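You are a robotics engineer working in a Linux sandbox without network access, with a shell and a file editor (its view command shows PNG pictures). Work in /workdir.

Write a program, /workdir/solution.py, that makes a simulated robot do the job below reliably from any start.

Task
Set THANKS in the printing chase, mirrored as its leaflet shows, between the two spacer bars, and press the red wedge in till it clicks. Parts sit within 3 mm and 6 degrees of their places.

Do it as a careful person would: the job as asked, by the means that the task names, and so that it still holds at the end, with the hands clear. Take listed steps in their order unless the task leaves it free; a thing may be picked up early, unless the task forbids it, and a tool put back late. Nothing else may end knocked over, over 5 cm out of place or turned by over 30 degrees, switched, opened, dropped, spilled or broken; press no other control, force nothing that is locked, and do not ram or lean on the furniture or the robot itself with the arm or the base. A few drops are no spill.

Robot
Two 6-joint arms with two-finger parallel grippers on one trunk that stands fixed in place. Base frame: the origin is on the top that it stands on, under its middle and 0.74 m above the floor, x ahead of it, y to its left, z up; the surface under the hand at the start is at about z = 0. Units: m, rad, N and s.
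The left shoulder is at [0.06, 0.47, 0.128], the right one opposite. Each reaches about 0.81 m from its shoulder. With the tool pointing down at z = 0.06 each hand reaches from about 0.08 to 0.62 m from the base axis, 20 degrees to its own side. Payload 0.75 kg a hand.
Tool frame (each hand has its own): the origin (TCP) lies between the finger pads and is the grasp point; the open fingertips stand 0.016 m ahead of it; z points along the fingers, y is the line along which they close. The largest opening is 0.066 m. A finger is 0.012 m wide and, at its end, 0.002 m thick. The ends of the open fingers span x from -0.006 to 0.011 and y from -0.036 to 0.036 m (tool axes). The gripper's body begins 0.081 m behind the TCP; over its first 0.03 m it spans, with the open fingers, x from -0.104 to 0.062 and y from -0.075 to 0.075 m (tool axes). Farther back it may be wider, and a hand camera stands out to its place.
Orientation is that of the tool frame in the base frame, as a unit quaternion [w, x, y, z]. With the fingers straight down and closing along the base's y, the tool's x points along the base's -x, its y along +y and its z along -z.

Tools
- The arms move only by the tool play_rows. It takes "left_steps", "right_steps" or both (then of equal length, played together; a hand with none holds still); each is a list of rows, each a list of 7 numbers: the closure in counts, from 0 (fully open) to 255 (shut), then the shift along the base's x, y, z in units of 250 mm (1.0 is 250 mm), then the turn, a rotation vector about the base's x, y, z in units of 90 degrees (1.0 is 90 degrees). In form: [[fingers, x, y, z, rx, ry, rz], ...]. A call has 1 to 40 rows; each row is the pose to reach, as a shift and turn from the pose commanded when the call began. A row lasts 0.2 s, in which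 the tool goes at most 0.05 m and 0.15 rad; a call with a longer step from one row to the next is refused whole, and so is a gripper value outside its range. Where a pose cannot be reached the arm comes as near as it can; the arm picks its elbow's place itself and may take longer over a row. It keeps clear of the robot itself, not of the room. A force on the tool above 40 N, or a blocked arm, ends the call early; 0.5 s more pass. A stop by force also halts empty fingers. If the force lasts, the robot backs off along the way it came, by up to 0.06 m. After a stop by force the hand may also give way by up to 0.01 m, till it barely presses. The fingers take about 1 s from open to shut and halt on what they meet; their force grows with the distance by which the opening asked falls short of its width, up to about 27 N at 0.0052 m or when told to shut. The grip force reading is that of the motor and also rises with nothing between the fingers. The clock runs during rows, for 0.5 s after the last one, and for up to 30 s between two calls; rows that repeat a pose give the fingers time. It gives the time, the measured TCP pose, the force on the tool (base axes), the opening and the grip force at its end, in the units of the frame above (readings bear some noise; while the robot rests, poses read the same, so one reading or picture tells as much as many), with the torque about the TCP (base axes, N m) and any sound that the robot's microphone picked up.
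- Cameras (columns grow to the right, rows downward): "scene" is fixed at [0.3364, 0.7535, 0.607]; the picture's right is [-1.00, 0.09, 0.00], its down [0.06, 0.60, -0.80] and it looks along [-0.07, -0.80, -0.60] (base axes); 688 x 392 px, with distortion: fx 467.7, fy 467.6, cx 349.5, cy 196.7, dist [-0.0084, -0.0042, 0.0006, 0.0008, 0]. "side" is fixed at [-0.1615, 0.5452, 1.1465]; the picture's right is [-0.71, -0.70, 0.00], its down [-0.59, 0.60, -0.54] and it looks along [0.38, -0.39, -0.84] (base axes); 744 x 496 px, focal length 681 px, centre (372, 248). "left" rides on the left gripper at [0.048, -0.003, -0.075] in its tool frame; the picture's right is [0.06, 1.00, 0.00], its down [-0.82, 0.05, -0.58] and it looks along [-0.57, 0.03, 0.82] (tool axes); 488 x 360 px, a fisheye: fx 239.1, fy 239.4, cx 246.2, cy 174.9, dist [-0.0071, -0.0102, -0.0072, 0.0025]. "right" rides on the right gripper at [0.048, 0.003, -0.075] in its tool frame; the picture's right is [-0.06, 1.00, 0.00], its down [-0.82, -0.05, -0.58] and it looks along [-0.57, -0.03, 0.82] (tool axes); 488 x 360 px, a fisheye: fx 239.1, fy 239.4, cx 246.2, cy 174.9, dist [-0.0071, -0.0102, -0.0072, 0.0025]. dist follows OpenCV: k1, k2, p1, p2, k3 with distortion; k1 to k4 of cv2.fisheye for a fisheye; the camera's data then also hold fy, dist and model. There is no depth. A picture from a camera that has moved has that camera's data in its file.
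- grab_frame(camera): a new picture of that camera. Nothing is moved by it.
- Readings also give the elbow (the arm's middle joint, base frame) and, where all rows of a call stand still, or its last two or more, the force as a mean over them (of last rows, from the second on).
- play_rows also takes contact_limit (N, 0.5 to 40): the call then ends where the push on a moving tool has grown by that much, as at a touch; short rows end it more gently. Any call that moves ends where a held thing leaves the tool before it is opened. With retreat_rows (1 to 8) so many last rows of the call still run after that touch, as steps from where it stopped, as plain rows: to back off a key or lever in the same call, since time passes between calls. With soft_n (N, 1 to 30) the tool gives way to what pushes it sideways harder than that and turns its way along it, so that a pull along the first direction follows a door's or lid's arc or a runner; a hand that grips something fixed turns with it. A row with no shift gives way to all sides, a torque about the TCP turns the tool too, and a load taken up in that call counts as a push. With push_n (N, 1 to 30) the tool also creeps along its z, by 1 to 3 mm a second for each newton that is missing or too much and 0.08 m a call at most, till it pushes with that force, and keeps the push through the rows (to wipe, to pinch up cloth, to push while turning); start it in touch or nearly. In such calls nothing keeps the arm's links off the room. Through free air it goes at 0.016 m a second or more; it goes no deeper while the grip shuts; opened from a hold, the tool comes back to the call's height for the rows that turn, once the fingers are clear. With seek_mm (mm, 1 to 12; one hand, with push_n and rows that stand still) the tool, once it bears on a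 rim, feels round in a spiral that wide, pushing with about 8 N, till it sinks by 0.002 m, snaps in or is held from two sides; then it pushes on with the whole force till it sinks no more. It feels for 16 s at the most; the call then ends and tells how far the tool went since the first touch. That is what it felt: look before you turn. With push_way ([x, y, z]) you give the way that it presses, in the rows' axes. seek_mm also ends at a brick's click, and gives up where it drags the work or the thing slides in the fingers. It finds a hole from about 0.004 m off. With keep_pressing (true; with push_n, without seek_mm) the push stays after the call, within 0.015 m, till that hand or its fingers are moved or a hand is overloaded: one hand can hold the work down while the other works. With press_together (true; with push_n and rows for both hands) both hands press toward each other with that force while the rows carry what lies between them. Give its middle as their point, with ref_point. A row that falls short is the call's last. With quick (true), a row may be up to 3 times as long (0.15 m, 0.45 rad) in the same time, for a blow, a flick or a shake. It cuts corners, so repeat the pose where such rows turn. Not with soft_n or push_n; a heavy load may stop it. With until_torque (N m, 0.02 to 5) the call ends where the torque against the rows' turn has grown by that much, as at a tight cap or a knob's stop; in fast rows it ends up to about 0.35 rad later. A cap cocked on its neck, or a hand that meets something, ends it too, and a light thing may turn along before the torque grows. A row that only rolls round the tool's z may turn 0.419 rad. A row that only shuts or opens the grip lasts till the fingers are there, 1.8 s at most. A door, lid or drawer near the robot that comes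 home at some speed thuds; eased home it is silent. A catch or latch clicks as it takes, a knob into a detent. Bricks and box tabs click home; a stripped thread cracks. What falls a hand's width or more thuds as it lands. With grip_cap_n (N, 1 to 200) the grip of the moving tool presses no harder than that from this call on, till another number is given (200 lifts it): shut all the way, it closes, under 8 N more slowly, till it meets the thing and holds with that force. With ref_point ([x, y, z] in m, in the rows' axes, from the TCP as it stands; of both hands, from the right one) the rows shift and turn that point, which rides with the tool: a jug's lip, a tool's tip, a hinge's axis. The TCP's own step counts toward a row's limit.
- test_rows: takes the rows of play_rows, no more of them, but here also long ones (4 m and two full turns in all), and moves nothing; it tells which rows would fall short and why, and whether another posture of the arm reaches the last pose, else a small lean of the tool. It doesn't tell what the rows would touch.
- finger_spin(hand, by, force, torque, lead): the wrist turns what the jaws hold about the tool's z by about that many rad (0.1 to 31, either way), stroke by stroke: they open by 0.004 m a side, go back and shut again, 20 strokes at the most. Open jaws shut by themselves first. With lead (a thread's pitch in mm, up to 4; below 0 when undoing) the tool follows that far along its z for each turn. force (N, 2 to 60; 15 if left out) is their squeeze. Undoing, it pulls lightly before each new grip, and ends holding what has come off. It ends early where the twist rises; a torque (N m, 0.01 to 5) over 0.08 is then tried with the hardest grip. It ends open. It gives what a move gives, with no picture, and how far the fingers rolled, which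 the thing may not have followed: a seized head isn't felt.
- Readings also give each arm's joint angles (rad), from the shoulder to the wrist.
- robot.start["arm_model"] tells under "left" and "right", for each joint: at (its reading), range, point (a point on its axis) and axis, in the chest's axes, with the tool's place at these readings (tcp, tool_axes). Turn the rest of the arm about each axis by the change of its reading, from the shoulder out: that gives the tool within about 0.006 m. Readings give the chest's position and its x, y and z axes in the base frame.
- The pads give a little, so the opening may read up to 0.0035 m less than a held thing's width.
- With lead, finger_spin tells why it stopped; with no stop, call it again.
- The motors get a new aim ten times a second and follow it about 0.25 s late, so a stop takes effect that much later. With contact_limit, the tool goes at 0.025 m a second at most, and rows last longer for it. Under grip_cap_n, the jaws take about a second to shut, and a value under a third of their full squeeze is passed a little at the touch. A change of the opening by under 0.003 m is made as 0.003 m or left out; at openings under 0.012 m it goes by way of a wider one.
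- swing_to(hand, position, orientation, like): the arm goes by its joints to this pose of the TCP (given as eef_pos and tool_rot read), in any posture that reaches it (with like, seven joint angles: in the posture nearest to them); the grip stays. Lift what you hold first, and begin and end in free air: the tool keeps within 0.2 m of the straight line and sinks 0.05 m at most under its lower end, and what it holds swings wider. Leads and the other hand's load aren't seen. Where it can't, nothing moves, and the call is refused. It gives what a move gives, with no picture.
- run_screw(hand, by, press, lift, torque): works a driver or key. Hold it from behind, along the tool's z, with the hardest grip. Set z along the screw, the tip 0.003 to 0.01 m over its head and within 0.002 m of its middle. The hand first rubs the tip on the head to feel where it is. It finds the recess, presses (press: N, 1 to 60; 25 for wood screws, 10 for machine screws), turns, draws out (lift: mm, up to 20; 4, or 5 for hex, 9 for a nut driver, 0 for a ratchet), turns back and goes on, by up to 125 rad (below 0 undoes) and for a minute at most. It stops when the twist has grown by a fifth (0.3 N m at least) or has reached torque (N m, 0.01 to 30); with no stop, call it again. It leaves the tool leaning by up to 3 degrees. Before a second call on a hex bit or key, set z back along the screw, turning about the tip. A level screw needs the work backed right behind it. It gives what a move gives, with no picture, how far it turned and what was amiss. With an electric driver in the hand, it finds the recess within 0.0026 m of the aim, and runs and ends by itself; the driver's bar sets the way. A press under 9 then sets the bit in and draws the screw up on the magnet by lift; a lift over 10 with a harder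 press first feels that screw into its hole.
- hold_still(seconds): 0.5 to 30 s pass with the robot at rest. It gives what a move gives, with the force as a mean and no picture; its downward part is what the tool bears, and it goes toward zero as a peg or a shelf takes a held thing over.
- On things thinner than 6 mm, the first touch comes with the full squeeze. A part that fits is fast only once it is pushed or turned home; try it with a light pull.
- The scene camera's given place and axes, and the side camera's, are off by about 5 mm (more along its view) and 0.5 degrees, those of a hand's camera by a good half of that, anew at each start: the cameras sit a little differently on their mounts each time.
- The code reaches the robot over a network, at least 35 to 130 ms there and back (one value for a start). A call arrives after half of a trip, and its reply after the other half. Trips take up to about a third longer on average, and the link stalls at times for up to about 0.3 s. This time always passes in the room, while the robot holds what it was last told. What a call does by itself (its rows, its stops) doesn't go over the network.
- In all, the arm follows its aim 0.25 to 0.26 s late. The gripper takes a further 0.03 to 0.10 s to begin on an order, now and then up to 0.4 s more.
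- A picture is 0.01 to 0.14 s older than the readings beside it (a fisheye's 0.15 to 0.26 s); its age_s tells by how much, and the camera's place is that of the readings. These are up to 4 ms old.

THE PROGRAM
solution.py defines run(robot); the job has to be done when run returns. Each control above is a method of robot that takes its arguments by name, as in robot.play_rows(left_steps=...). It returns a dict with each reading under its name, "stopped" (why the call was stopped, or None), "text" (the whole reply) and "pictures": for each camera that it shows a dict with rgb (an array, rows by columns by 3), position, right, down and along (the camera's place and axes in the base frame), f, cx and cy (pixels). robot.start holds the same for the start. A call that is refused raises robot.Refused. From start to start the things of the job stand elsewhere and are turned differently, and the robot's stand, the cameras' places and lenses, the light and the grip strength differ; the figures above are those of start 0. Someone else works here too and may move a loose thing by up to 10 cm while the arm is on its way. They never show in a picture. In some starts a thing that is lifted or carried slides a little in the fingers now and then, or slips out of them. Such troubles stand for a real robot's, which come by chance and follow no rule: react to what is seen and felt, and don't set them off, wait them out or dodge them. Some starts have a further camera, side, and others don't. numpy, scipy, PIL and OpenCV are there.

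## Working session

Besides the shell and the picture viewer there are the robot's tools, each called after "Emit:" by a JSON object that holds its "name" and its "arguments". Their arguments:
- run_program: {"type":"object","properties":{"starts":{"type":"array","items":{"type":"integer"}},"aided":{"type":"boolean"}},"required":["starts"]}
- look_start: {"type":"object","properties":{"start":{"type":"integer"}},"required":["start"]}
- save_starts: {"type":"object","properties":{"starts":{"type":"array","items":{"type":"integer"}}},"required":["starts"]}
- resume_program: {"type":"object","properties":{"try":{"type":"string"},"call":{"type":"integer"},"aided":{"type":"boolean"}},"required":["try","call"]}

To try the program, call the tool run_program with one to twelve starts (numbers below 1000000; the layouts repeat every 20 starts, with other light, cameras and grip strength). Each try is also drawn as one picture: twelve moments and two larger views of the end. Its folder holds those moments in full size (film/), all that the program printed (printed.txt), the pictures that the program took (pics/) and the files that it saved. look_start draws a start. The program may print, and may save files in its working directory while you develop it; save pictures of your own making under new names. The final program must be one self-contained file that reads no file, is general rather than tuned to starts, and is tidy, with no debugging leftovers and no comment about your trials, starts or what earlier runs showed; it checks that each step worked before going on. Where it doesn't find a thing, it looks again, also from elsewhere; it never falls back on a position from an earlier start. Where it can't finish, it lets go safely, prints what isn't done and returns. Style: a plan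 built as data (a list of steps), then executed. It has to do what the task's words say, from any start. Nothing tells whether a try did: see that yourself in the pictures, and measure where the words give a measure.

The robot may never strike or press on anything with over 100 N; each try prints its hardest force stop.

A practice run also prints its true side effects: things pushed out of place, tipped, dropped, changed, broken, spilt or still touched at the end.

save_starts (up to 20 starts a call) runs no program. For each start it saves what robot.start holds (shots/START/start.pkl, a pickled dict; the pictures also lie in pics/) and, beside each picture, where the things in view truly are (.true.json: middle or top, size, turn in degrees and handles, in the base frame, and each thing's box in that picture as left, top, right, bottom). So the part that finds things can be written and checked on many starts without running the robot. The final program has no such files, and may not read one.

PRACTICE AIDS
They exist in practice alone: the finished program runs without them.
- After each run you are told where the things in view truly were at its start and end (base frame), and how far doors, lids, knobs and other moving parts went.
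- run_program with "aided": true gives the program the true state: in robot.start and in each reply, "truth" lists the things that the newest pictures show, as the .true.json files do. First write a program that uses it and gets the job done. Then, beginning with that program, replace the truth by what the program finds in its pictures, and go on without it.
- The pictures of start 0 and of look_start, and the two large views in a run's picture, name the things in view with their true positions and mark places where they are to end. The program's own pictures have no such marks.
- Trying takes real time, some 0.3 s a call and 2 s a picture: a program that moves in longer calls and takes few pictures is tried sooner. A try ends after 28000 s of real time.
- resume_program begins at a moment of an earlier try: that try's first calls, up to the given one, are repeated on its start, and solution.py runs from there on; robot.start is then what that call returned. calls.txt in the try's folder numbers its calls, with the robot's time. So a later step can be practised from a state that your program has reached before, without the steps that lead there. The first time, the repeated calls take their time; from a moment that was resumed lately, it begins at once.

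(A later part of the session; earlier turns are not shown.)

View /workdir/tmp/a.png

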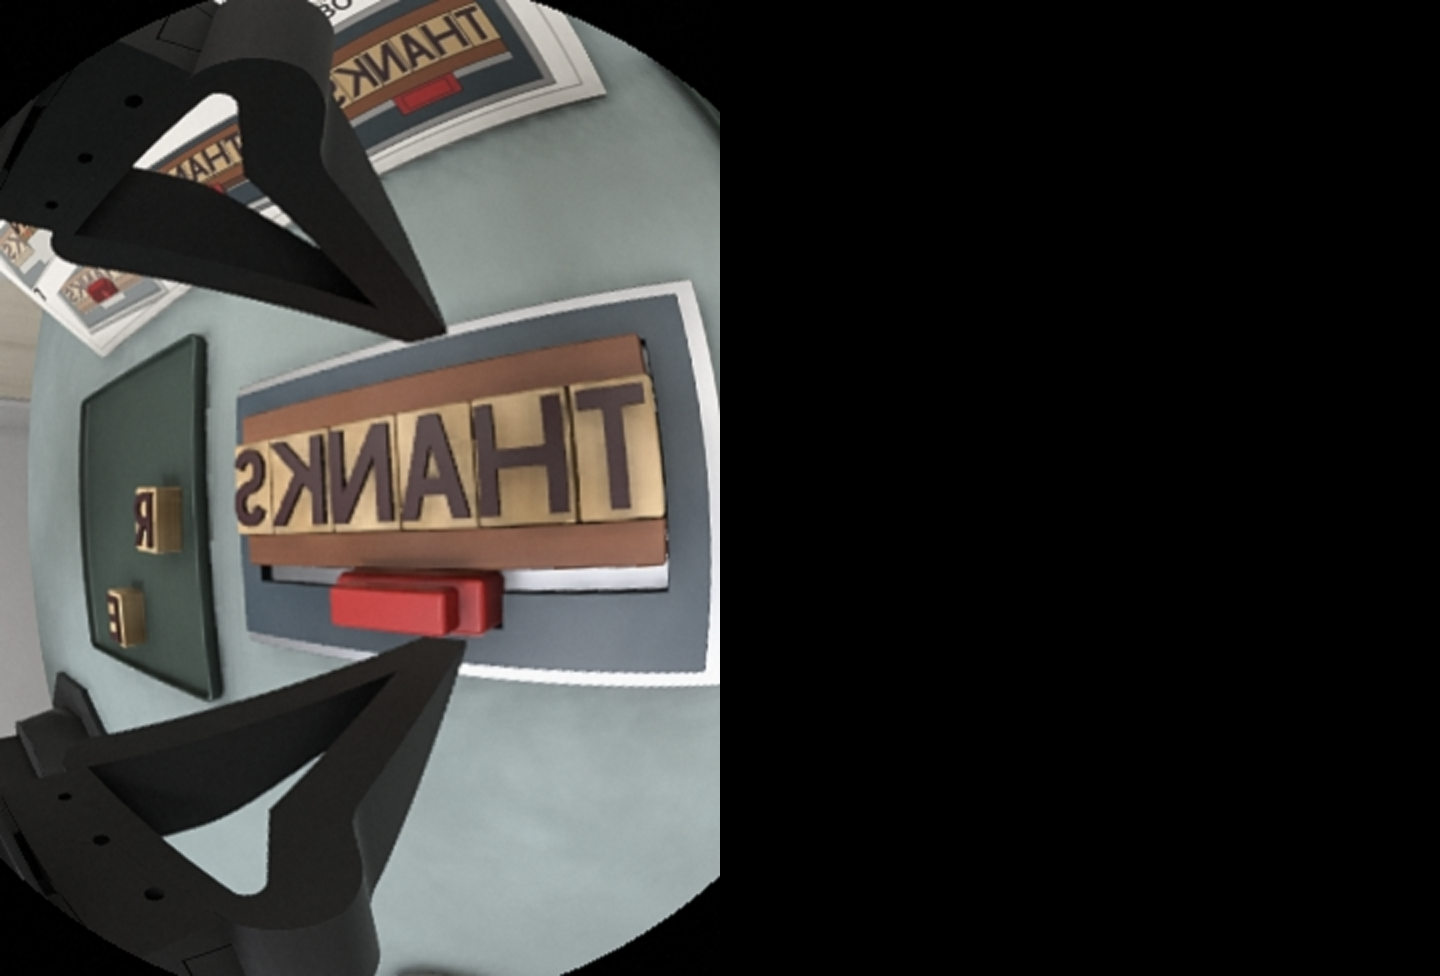

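Emit:
{"name": "run_program", "arguments": {"starts": [110,111,112,113,114,115,116,117,118,119], "aided": false}}

```text
start 110: the program ran to its end; ended at 717 s after 421 calls; force stops 0; side effects: none; picture: runs/039_start110/film.png
truly, at the start (base frame, m): letter s block middle [0.336, 0.276, 0.016], turned -91.0 degrees; letter k block middle [0.265, 0.275, 0.016], turned -86.0 degrees; letter n block middle [0.407, 0.216, 0.016], turned -91.0 degrees; letter a block middle [0.407, 0.277, 0.016], turned -87.0 degrees; letter h block middle [0.336, 0.215, 0.016], turned -86.0 degrees; letter t block middle [0.266, 0.153, 0.016], turned -87.0 degrees; spacer bar middle [0.356, -0.232, 0.012], turned -3.0 degrees; spacer bar middle [0.354, -0.278, 0.012], turned -3.0 degrees; locking wedge middle [0.351, -0.326, 0.021], turned -3.0 degrees; letter r block middle [0.337, 0.154, 0.016], turned -93.0 degrees; printing chase middle [0.34, -0.04, 0.01], turned -90.0 degrees; letter e block middle [0.265, 0.214, 0.016], turned -93.0 degrees; type tray middle [0.336, 0.215, 0.006], turned -89.0 degrees; spacer tray middle [0.353, -0.28, 0.006], turned -93.0 degrees; type leaflet middle [0.594, 0.026, 0.133], turned -87.0 degrees; truffle tray middle [0.607, -0.156, 0.566], turned -90.0 degrees
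truly, at the end (base frame, m): letter s block middle [0.35, 0.034, 0.024], turned -90.0 degrees; letter k block middle [0.351, 0.006, 0.024], turned -90.0 degrees; letter n block middle [0.351, -0.025, 0.024], turned -90.0 degrees; letter a block middle [0.351, -0.054, 0.024], turned -90.0 degrees; letter h block middle [0.351, -0.083, 0.024], turned -90.0 degrees; letter t block middle [0.351, -0.112, 0.024], turned -90.0 degrees; spacer bar middle [0.378, -0.04, 0.02], turned 90.0 degrees; spacer bar middle [0.324, -0.04, 0.02], turned 90.0 degrees; locking wedge middle [0.306, -0.04, 0.029], turned 90.0 degrees; letter e block middle [0.265, 0.214, 0.016], turned -93.0 degrees; spacer tray middle [0.353, -0.28, 0.006], turned -93.0 degrees; folded cream t-shirt middle [0.305, -0.505, 0.031], turned -89.0 degrees; type tray middle [0.336, 0.215, 0.006], turned -89.0 degrees; folded cream t-shirt middle [0.315, -0.501, 0.01], turned -91.0 degrees; letter r block middle [0.337, 0.154, 0.016], turned -93.0 degrees; printing chase middle [0.34, -0.04, 0.01], turned -90.0 degrees
Done.

start 111: the program ran to its end; ended at 648 s after 372 calls; force stops 0; side effects: none; picture: runs/039_start111/film.png
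truly, at the start (base frame, m): letter s block middle [0.334, 0.302, 0.016], turned -90.0 degrees; letter k block middle [0.263, 0.3, 0.016], turned -85.0 degrees; letter n block middle [0.394, 0.279, 0.016], turned 12.0 degrees; letter a block middle [0.414, 0.192, 0.016], turned -162.0 degrees; letter h block middle [0.32, 0.243, 0.016], turned 180.0 degrees; letter t block middle [0.205, 0.066, 0.012], turned -26.0 degrees; spacer bar middle [0.343, -0.161, 0.012], turned -177.0 degrees; spacer bar middle [0.337, -0.216, 0.012], turned 1.0 degrees; locking wedge middle [0.338, -0.264, 0.021], turned 1.0 degrees; printing chase middle [0.34, 0.01, 0.01], turned -90.0 degrees; type tray middle [0.336, 0.241, 0.006], turned -88.0 degrees; letter e block middle [0.265, 0.239, 0.016], turned -92.0 degrees; letter r block middle [0.338, 0.18, 0.016], turned -92.0 degrees; spacer tray middle [0.337, -0.218, 0.006], turned -89.0 degrees; type leaflet middle [0.576, 0.104, 0.133], turned -89.0 degrees; truffle tray middle [0.607, -0.106, 0.566], turned -90.0 degrees
truly, at the end (base frame, m): letter s block middle [0.35, 0.084, 0.024], turned -90.0 degrees; letter k block middle [0.35, 0.056, 0.024], turned -90.0 degrees; letter n block middle [0.351, 0.025, 0.024], turned 90.0 degrees; letter a block middle [0.351, -0.004, 0.024], turned -90.0 degrees; letter h block middle [0.351, -0.034, 0.024], turned -90.0 degrees; letter t block middle [0.351, -0.062, 0.024], turned -90.0 degrees; spacer bar middle [0.378, 0.011, 0.02], turned -90.0 degrees; spacer bar middle [0.324, 0.009, 0.02], turned 90.0 degrees; locking wedge middle [0.306, 0.01, 0.029], turned 90.0 degrees; letter e block middle [0.265, 0.239, 0.016], turned -92.0 degrees; folded cream t-shirt middle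 [0.305, -0.455, 0.031], turned -89.0 degrees; folded cream t-shirt middle [0.315, -0.451, 0.01], turned -91.0 degrees; type tray middle [0.336, 0.241, 0.006], turned -88.0 degrees; spacer tray middle [0.338, -0.218, 0.006], turned -89.0 degrees; letter r block middle [0.338, 0.18, 0.016], turned -92.0 degrees; printing chase middle [0.34, 0.01, 0.01], turned -90.0 degrees
Done.

start 112: the program ran to its end; ended at 828 s after 492 calls; force stops 0; side effects: none; picture: runs/039_start112/film.png
truly, at the start (base frame, m): letter s block middle [0.34, 0.221, 0.016], turned -92.0 degrees; letter k block middle [0.347, 0.159, 0.016], turned 21.0 degrees; letter n block middle [0.411, 0.16, 0.016], turned -92.0 degrees; letter a block middle [0.419, 0.232, 0.016], turned 165.0 degrees; letter h block middle [0.405, 0.095, 0.016], turned 145.0 degrees; letter t block middle [0.269, 0.099, 0.016], turned -88.0 degrees; spacer bar middle [0.323, -0.255, 0.012], turned 3.0 degrees; spacer bar middle [0.325, -0.3, 0.012], turned 3.0 degrees; locking wedge middle [0.327, -0.348, 0.021], turned 3.0 degrees; printing chase middle [0.34, -0.09, 0.01], turned -90.0 degrees; letter r block middle [0.34, 0.099, 0.016], turned -94.0 degrees; spacer tray middle [0.325, -0.302, 0.006], turned -87.0 degrees; letter e block middle [0.269, 0.16, 0.016], turned -94.0 degrees; type tray middle [0.34, 0.16, 0.006], turned -90.0 degrees; type leaflet middle [0.588, -0.015, 0.133], turned -88.0 degrees; truffle tray middle [0.607, -0.206, 0.566], turned -90.0 degrees
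truly, at the end (base frame, m): letter s block middle [0.351, -0.016, 0.024], turned -90.0 degrees; letter k block middle [0.351, -0.044, 0.024], turned -90.0 degrees; letter n block middle [0.351, -0.075, 0.024], turned -90.0 degrees; letter a block middle [0.351, -0.104, 0.024], turned -90.0 degrees; letter h block middle [0.351, -0.134, 0.024], turned 90.0 degrees; letter t block middle [0.351, -0.162, 0.024], turned -90.0 degrees; spacer bar middle [0.378, -0.09, 0.02], turned 90.0 degrees; spacer bar middle [0.324, -0.09, 0.02], turned 90.0 degrees; locking wedge middle [0.306, -0.09, 0.029], turned 90.0 degrees; spacer tray middle [0.325, -0.302, 0.006], turned -87.0 degrees; letter e block middle [0.269, 0.16, 0.016], turned -94.0 degrees; type tray middle [0.34, 0.16, 0.006], turned -90.0 degrees; folded cream t-shirt middle [0.305, -0.555, 0.031], turned -89.0 degrees; folded cream t-shirt middle [0.315, -0.551, 0.01], turned -91.0 degrees; letter r block middle [0.34, 0.099, 0.016], turned -94.0 degrees; printing chase middle [0.34, -0.09, 0.01], turned -90.0 degrees
Done.

start 113: the program ran to its end; ended at 689 s after 400 calls; force stops 0; side effects: none; picture: runs/039_start113/film.png
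truly, at the start (base frame, m): letter s block middle [0.404, 0.271, 0.016], turned -126.0 degrees; letter k block middle [0.256, 0.318, 0.016], turned -86.0 degrees; letter n block middle [0.39, 0.199, 0.016], turned 91.0 degrees; letter a block middle [0.398, 0.321, 0.016], turned -87.0 degrees; letter h block middle [0.329, 0.258, 0.016], turned -86.0 degrees; letter t block middle [0.259, 0.196, 0.016], turned -87.0 degrees; spacer bar middle [0.339, -0.161, 0.012], turned -1.0 degrees; spacer bar middle [0.322, -0.195, 0.012], turned 180.0 degrees; locking wedge middle [0.337, -0.255, 0.021], turned -1.0 degrees; letter r block middle [0.33, 0.197, 0.016], turned -93.0 degrees; printing chase middle [0.34, 0.01, 0.01], turned -90.0 degrees; type tray middle [0.329, 0.258, 0.006], turned -89.0 degrees; letter e block middle [0.258, 0.257, 0.016], turned -93.0 degrees; spacer tray middle [0.338, -0.209, 0.006], turned -91.0 degrees; type leaflet middle [0.589, 0.067, 0.133], turned -85.0 degrees; folded cream t-shirt middle [0.305, -0.455, 0.031], turned -89.0 degrees
truly, at the end (base frame, m): letter s block middle [0.35, 0.084, 0.024], turned -90.0 degrees; letter k block middle [0.35, 0.056, 0.024], turned -90.0 degrees; letter n block middle [0.35, 0.025, 0.024], turned 90.0 degrees; letter a block middle [0.351, -0.004, 0.024], turned -90.0 degrees; letter h block middle [0.351, -0.034, 0.024], turned -90.0 degrees; letter t block middle [0.351, -0.062, 0.024], turned -90.0 degrees; spacer bar middle [0.377, 0.011, 0.02], turned 90.0 degrees; spacer bar middle [0.323, 0.01, 0.02], turned -90.0 degrees; locking wedge middle [0.306, 0.01, 0.029], turned 89.0 degrees; letter e block middle [0.258, 0.257, 0.016], turned -93.0 degrees; folded cream t-shirt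 middle [0.305, -0.455, 0.031], turned -89.0 degrees; type tray middle [0.329, 0.258, 0.006], turned -89.0 degrees; folded cream t-shirt middle [0.315, -0.451, 0.01], turned -91.0 degrees; letter r block middle [0.33, 0.197, 0.016], turned -93.0 degrees; spacer tray middle [0.338, -0.209, 0.006], turned -91.0 degrees; printing chase middle [0.34, 0.01, 0.01], turned -90.0 degrees
set the near bar: bar is not where it was
Done.

start 114: the program ran to its end; ended at 788 s after 464 calls; force stops 0; side effects: none; picture: runs/039_start114/film.png
truly, at the start (base frame, m): letter s block middle [0.34, 0.221, 0.016], turned -92.0 degrees; letter k block middle [0.269, 0.221, 0.016], turned -87.0 degrees; letter n block middle [0.398, 0.164, 0.016], turned 22.0 degrees; letter a block middle [0.411, 0.221, 0.016], turned -88.0 degrees; letter h block middle [0.401, 0.091, 0.016], turned 179.0 degrees; letter t block middle [0.213, -0.037, 0.012], turned -133.0 degrees; spacer bar middle [0.346, -0.254, 0.012], turned 4.0 degrees; spacer bar middle [0.349, -0.3, 0.012], turned 4.0 degrees; locking wedge middle [0.352, -0.348, 0.021], turned 4.0 degrees; letter r block middle [0.34, 0.099, 0.016], turned -94.0 degrees; letter e block middle [0.269, 0.16, 0.016], turned -94.0 degrees; type tray middle [0.34, 0.16, 0.006], turned -90.0 degrees; printing chase middle [0.34, -0.09, 0.01], turned -90.0 degrees; spacer tray middle [0.349, -0.302, 0.006], turned -86.0 degrees; type leaflet middle [0.601, -0.079, 0.133], turned -95.0 degrees; folded cream t-shirt middle [0.305, -0.555, 0.031], turned -89.0 degrees
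truly, at the end (base frame, m): letter s block middle [0.351, -0.016, 0.024], turned -90.0 degrees; letter k block middle [0.351, -0.044, 0.024], turned -90.0 degrees; letter n block middle [0.351, -0.075, 0.024], turned 90.0 degrees; letter a block middle [0.351, -0.104, 0.024], turned -90.0 degrees; letter h block middle [0.351, -0.135, 0.024], turned -90.0 degrees; letter t block middle [0.351, -0.163, 0.024], turned -90.0 degrees; spacer bar middle [0.378, -0.089, 0.02], turned 90.0 degrees; spacer bar middle [0.324, -0.09, 0.02], turned 90.0 degrees; locking wedge middle [0.306, -0.09, 0.029], turned 90.0 degrees; spacer tray middle [0.349, -0.302, 0.006], turned -86.0 degrees; letter e block middle [0.269, 0.16, 0.016], turned -94.0 degrees; type tray middle [0.34, 0.16, 0.006], turned -90.0 degrees; folded cream t-shirt middle [0.305, -0.555, 0.031], turned -89.0 degrees; folded cream t-shirt middle [0.315, -0.551, 0.01], turned -91.0 degrees; letter r block middle [0.34, 0.099, 0.016], turned -94.0 degrees; printing chase middle [0.34, -0.09, 0.01], turned -90.0 degrees
set N: N is not where it was
Done.

start 115: the program ran to its end; ended at 752 s after 418 calls; force stops 0; side effects: none; picture: runs/039_start115/film.png
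truly, at the start (base frame, m): letter s block middle [0.43, 0.333, 0.016], turned -36.0 degrees; letter k block middle [0.269, 0.321, 0.016], turned -87.0 degrees; letter n block middle [0.411, 0.26, 0.016], turned -92.0 degrees; letter a block middle [0.333, 0.253, 0.016], turned 63.0 degrees; letter h block middle [0.399, 0.208, 0.016], turned 100.0 degrees; letter t block middle [0.176, 0.249, 0.012], turned -154.0 degrees; spacer bar middle [0.338, -0.165, 0.012], turned 0.0 degrees; spacer bar middle [0.338, -0.211, 0.012], turned 0.0 degrees; locking wedge middle [0.338, -0.259, 0.021], turned 0.0 degrees; type tray middle [0.34, 0.26, 0.006], turned -90.0 degrees; letter r block middle [0.34, 0.199, 0.016], turned -94.0 degrees; letter e block middle [0.269, 0.26, 0.016], turned -94.0 degrees; printing chase middle [0.34, 0.01, 0.01], turned -90.0 degrees; spacer tray middle [0.338, -0.213, 0.006], turned -90.0 degrees; type leaflet middle [0.578, 0.04, 0.133], turned -89.0 degrees
truly, at the end (base frame, m): letter s block middle [0.35, 0.084, 0.024], turned -90.0 degrees; letter k block middle [0.35, 0.056, 0.024], turned -90.0 degrees; letter n block middle [0.351, 0.025, 0.024], turned -90.0 degrees; letter a block middle [0.351, -0.004, 0.024], turned -90.0 degrees; letter h block middle [0.351, -0.034, 0.024], turned 90.0 degrees; letter t block middle [0.351, -0.062, 0.024], turned -90.0 degrees; spacer bar middle [0.378, 0.011, 0.02], turned 90.0 degrees; spacer bar middle [0.324, 0.01, 0.02], turned 90.0 degrees; locking wedge middle [0.306, 0.01, 0.029], turned 90.0 degrees; letter e block middle [0.269, 0.26, 0.016], turned -94.0 degrees; folded cream t-shirt middle [0.305, -0.455, 0.031], turned -89.0 degrees; type tray middle [0.34, 0.26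, 0.006], turned -90.0 degrees; folded cream t-shirt middle [0.315, -0.451, 0.01], turned -91.0 degrees; letter r block middle [0.34, 0.199, 0.016], turned -94.0 degrees; spacer tray middle [0.338, -0.213, 0.006], turned -90.0 degrees; printing chase middle [0.34, 0.01, 0.01], turned -90.0 degrees
set T: T is not where it was
Done.

start 116: the program ran to its end; ended at 713 s after 415 calls; force stops 0; side effects: none; picture: runs/039_start116/film.png
truly, at the start (base frame, m): letter s block middle [0.34, 0.271, 0.016], turned -92.0 degrees; letter k block middle [0.269, 0.271, 0.016], turned -87.0 degrees; letter n block middle [0.418, 0.139, 0.016], turned -139.0 degrees; letter a block middle [0.411, 0.271, 0.016], turned -88.0 degrees; letter h block middle [0.34, 0.21, 0.016], turned -87.0 degrees; letter t block middle [0.17, 0.21, 0.012], turned 40.0 degrees; spacer bar middle [0.341, -0.224, 0.012], turned -2.0 degrees; spacer bar middle [0.339, -0.27, 0.012], turned -2.0 degrees; locking wedge middle [0.338, -0.318, 0.021], turned -2.0 degrees; printing chase middle [0.34, -0.04, 0.01], turned -90.0 degrees; spacer tray middle [0.339, -0.272, 0.006], turned -92.0 degrees; letter r block middle [0.34, 0.149, 0.016], turned -94.0 degrees; letter e block middle [0.269, 0.21, 0.016], turned -94.0 degrees; type tray middle [0.34, 0.21, 0.006], turned -90.0 degrees; type leaflet middle [0.58, -0.072, 0.133], turned -92.0 degrees; folded cream t-shirt middle [0.305, -0.505, 0.031], turned -89.0 degrees
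truly, at the end (base frame, m): letter s block middle [0.351, 0.034, 0.024], turned -90.0 degrees; letter k block middle [0.351, 0.006, 0.024], turned -90.0 degrees; letter n block middle [0.351, -0.025, 0.024], turned -90.0 degrees; letter a block middle [0.351, -0.054, 0.024], turned -90.0 degrees; letter h block middle [0.351, -0.084, 0.024], turned -90.0 degrees; letter t block middle [0.351, -0.112, 0.024], turned -90.0 degrees; spacer bar middle [0.378, -0.039, 0.02], turned 90.0 degrees; spacer bar middle [0.324, -0.041, 0.02], turned 90.0 degrees; locking wedge middle [0.306, -0.04, 0.029], turned 90.0 degrees; letter e block middle [0.269, 0.21, 0.016], turned -94.0 degrees; spacer tray middle [0.339, -0.272, 0.006], turned -92.0 degrees; type tray middle [0.34, 0.21, 0.006], turned -90.0 degrees; folded cream t-shirt middle [0.305, -0.505, 0.031], turned -89.0 degrees; folded cream t-shirt middle [0.315, -0.501, 0.01], turned -91.0 degrees; letter r block middle [0.34, 0.149, 0.016], turned -94.0 degrees; printing chase middle [0.34, -0.04, 0.01], turned -90.0 degrees
Done.

start 117: the program ran to its end; ended at 658 s after 386 calls; force stops 0; side effects: none; picture: runs/039_start117/film.png
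truly, at the start (base frame, m): letter s block middle [0.331, 0.259, 0.016], turned -118.0 degrees; letter k block middle [0.269, 0.321, 0.016], turned -87.0 degrees; letter n block middle [0.411, 0.26, 0.016], turned -92.0 degrees; letter a block middle [0.354, 0.316, 0.016], turned -52.0 degrees; letter h block middle [0.423, 0.202, 0.016], turned -28.0 degrees; letter t block middle [0.269, 0.199, 0.016], turned -88.0 degrees; spacer bar middle [0.33, -0.15, 0.012], turned 0.0 degrees; spacer bar middle [0.33, -0.196, 0.012], turned 0.0 degrees; locking wedge middle [0.33, -0.244, 0.021], turned 0.0 degrees; letter r block middle [0.34, 0.199, 0.016], turned -94.0 degrees; type tray middle [0.34, 0.26, 0.006], turned -90.0 degrees; letter e block middle [0.269, 0.26, 0.016], turned -94.0 degrees; printing chase middle [0.34, 0.01, 0.01], turned -90.0 degrees; spacer tray middle [0.33, -0.198, 0.006], turned -90.0 degrees; type leaflet middle [0.589, 0.082, 0.133], turned -95.0 degrees
truly, at the end (base frame, m): letter s block middle [0.351, 0.084, 0.024], turned -90.0 degrees; letter k block middle [0.351, 0.056, 0.024], turned -90.0 degrees; letter n block middle [0.351, 0.025, 0.024], turned -90.0 degrees; letter a block middle [0.351, -0.004, 0.024], turned -90.0 degrees; letter h block middle [0.351, -0.035, 0.024], turned -90.0 degrees; letter t block middle [0.351, -0.063, 0.024], turned -90.0 degrees; spacer bar middle [0.378, 0.011, 0.02], turned 90.0 degrees; spacer bar middle [0.324, 0.01, 0.02], turned 90.0 degrees; locking wedge middle [0.306, 0.01, 0.029], turned 90.0 degrees; letter e block middle [0.269, 0.26, 0.016], turned -94.0 degrees; folded cream t-shirt middle [0.305, -0.455, 0.031], turned -89.0 degrees; folded cream t-shirt middle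 [0.315, -0.451, 0.01], turned -91.0 degrees; type tray middle [0.34, 0.26, 0.006], turned -90.0 degrees; letter r block middle [0.34, 0.199, 0.016], turned -94.0 degrees; spacer tray middle [0.33, -0.198, 0.006], turned -90.0 degrees; printing chase middle [0.34, 0.01, 0.01], turned -90.0 degrees
Done.

start 118: the program ran to its end; ended at 774 s after 459 calls; force stops 0; side effects: none; picture: runs/039_start118/film.png
truly, at the start (base frame, m): letter s block middle [0.34, 0.221, 0.016], turned -92.0 degrees; letter k block middle [0.282, 0.22, 0.016], turned -154.0 degrees; letter n block middle [0.397, 0.146, 0.016], turned -80.0 degrees; letter a block middle [0.411, 0.221, 0.016], turned -88.0 degrees; letter h block middle [0.34, 0.16, 0.016], turned -87.0 degrees; letter t block middle [0.269, 0.099, 0.016], turned -88.0 degrees; spacer bar middle [0.341, -0.293, 0.012], turned 0.0 degrees; spacer bar middle [0.341, -0.339, 0.012], turned 0.0 degrees; locking wedge middle [0.341, -0.387, 0.021], turned 0.0 degrees; letter r block middle [0.34, 0.099, 0.016], turned -94.0 degrees; type tray middle [0.34, 0.16, 0.006], turned -90.0 degrees; letter e block middle [0.269, 0.16, 0.016], turned -94.0 degrees; printing chase middle [0.34, -0.09, 0.01], turned -90.0 degrees; spacer tray middle [0.341, -0.341, 0.006], turned -90.0 degrees; type leaflet middle [0.614, -0.095, 0.133], turned -94.0 degrees; truffle tray middle [0.607, -0.206, 0.566], turned -90.0 degrees
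truly, at the end (base frame, m): letter s block middle [0.351, -0.016, 0.024], turned -90.0 degrees; letter k block middle [0.351, -0.044, 0.024], turned -90.0 degrees; letter n block middle [0.351, -0.075, 0.024], turned -90.0 degrees; letter a block middle [0.351, -0.104, 0.024], turned -90.0 degrees; letter h block middle [0.351, -0.134, 0.024], turned -90.0 degrees; letter t block middle [0.351, -0.162, 0.024], turned -90.0 degrees; spacer bar middle [0.378, -0.089, 0.02], turned 90.0 degrees; spacer bar middle [0.324, -0.09, 0.02], turned 90.0 degrees; locking wedge middle [0.306, -0.09, 0.029], turned 90.0 degrees; spacer tray middle [0.341, -0.341, 0.006], turned -90.0 degrees; letter e block middle [0.269, 0.16, 0.016], turned -94.0 degrees; type tray middle [0.34, 0.16, 0.006], turned -90.0 degrees; folded cream t-shirt middle [0.305, -0.555, 0.031], turned -89.0 degrees; folded cream t-shirt middle [0.315, -0.551, 0.01], turned -91.0 degrees; letter r block middle [0.34, 0.099, 0.016], turned -94.0 degrees; printing chase middle [0.34, -0.09, 0.01], turned -90.0 degrees
Done.

start 119: the program ran to its end; ended at 803 s after 473 calls; force stops 0; side effects: none; picture: runs/039_start119/film.png
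truly, at the start (base frame, m): letter s block middle [0.34, 0.221, 0.016], turned -92.0 degrees; letter k block middle [0.269, 0.221, 0.016], turned -87.0 degrees; letter n block middle [0.411, 0.16, 0.016], turned -92.0 degrees; letter a block middle [0.411, 0.221, 0.016], turned -88.0 degrees; letter h block middle [0.34, 0.16, 0.016], turned -87.0 degrees; letter t block middle [0.269, 0.099, 0.016], turned -88.0 degrees; spacer bar middle [0.345, -0.283, 0.012], turned -2.0 degrees; spacer bar middle [0.343, -0.329, 0.012], turned -2.0 degrees; locking wedge middle [0.341, -0.377, 0.021], turned -2.0 degrees; letter r block middle [0.34, 0.099, 0.016], turned -94.0 degrees; letter e block middle [0.269, 0.16, 0.016], turned -94.0 degrees; type tray middle [0.34, 0.16, 0.006], turned -90.0 degrees; printing chase middle [0.34, -0.09, 0.01], turned -90.0 degrees; spacer tray middle [0.343, -0.331, 0.006], turned -92.0 degrees; type leaflet middle [0.613, -0.12, 0.133], turned -89.0 degrees; folded cream t-shirt middle [0.305, -0.555, 0.031], turned -89.0 degrees
truly, at the end (base frame, m): letter s block middle [0.351, -0.016, 0.024], turned -90.0 degrees; letter k block middle [0.351, -0.044, 0.024], turned -90.0 degrees; letter n block middle [0.351, -0.075, 0.024], turned -90.0 degrees; letter a block middle [0.351, -0.104, 0.024], turned -90.0 degrees; letter h block middle [0.351, -0.134, 0.024], turned -90.0 degrees; letter t block middle [0.351, -0.162, 0.024], turned -90.0 degrees; spacer bar middle [0.378, -0.09, 0.02], turned 90.0 degrees; spacer bar middle [0.324, -0.09, 0.02], turned 90.0 degrees; locking wedge middle [0.306, -0.09, 0.029], turned 89.0 degrees; spacer tray middle [0.343, -0.331, 0.006], turned -92.0 degrees; letter e block middle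 [0.269, 0.16, 0.016], turned -94.0 degrees; type tray middle [0.34, 0.16, 0.006], turned -90.0 degrees; folded cream t-shirt middle [0.305, -0.555, 0.031], turned -89.0 degrees; folded cream t-shirt middle [0.315, -0.551, 0.01], turned -91.0 degrees; letter r block middle [0.34, 0.099, 0.016], turned -94.0 degrees; printing chase middle [0.34, -0.09, 0.01], turned -90.0 degrees
Done.
```

```bash
cd /workdir && cmp solution.py final_v1.py && echo identical && python3 -m py_compile solution.py && echo compiles && wc -l solution.py && grep -n -i -E "truth|open\(|pickle|\.json|imwrite|imread|np\.load|np\.save" solution.py; ls; ls -d */ | head -50
```

```text
identical
compiles
1562 solution.py
__pycache__
dev
final_v1.py
pics
runs
shots
solution.py
src
src_v1
src_v2
src_v3
src_v4
start0
tmp
__pycache__/
dev/
pics/
runs/
shots/
src/
src_v1/
src_v2/
src_v3/
src_v4/
start0/
tmp/
```

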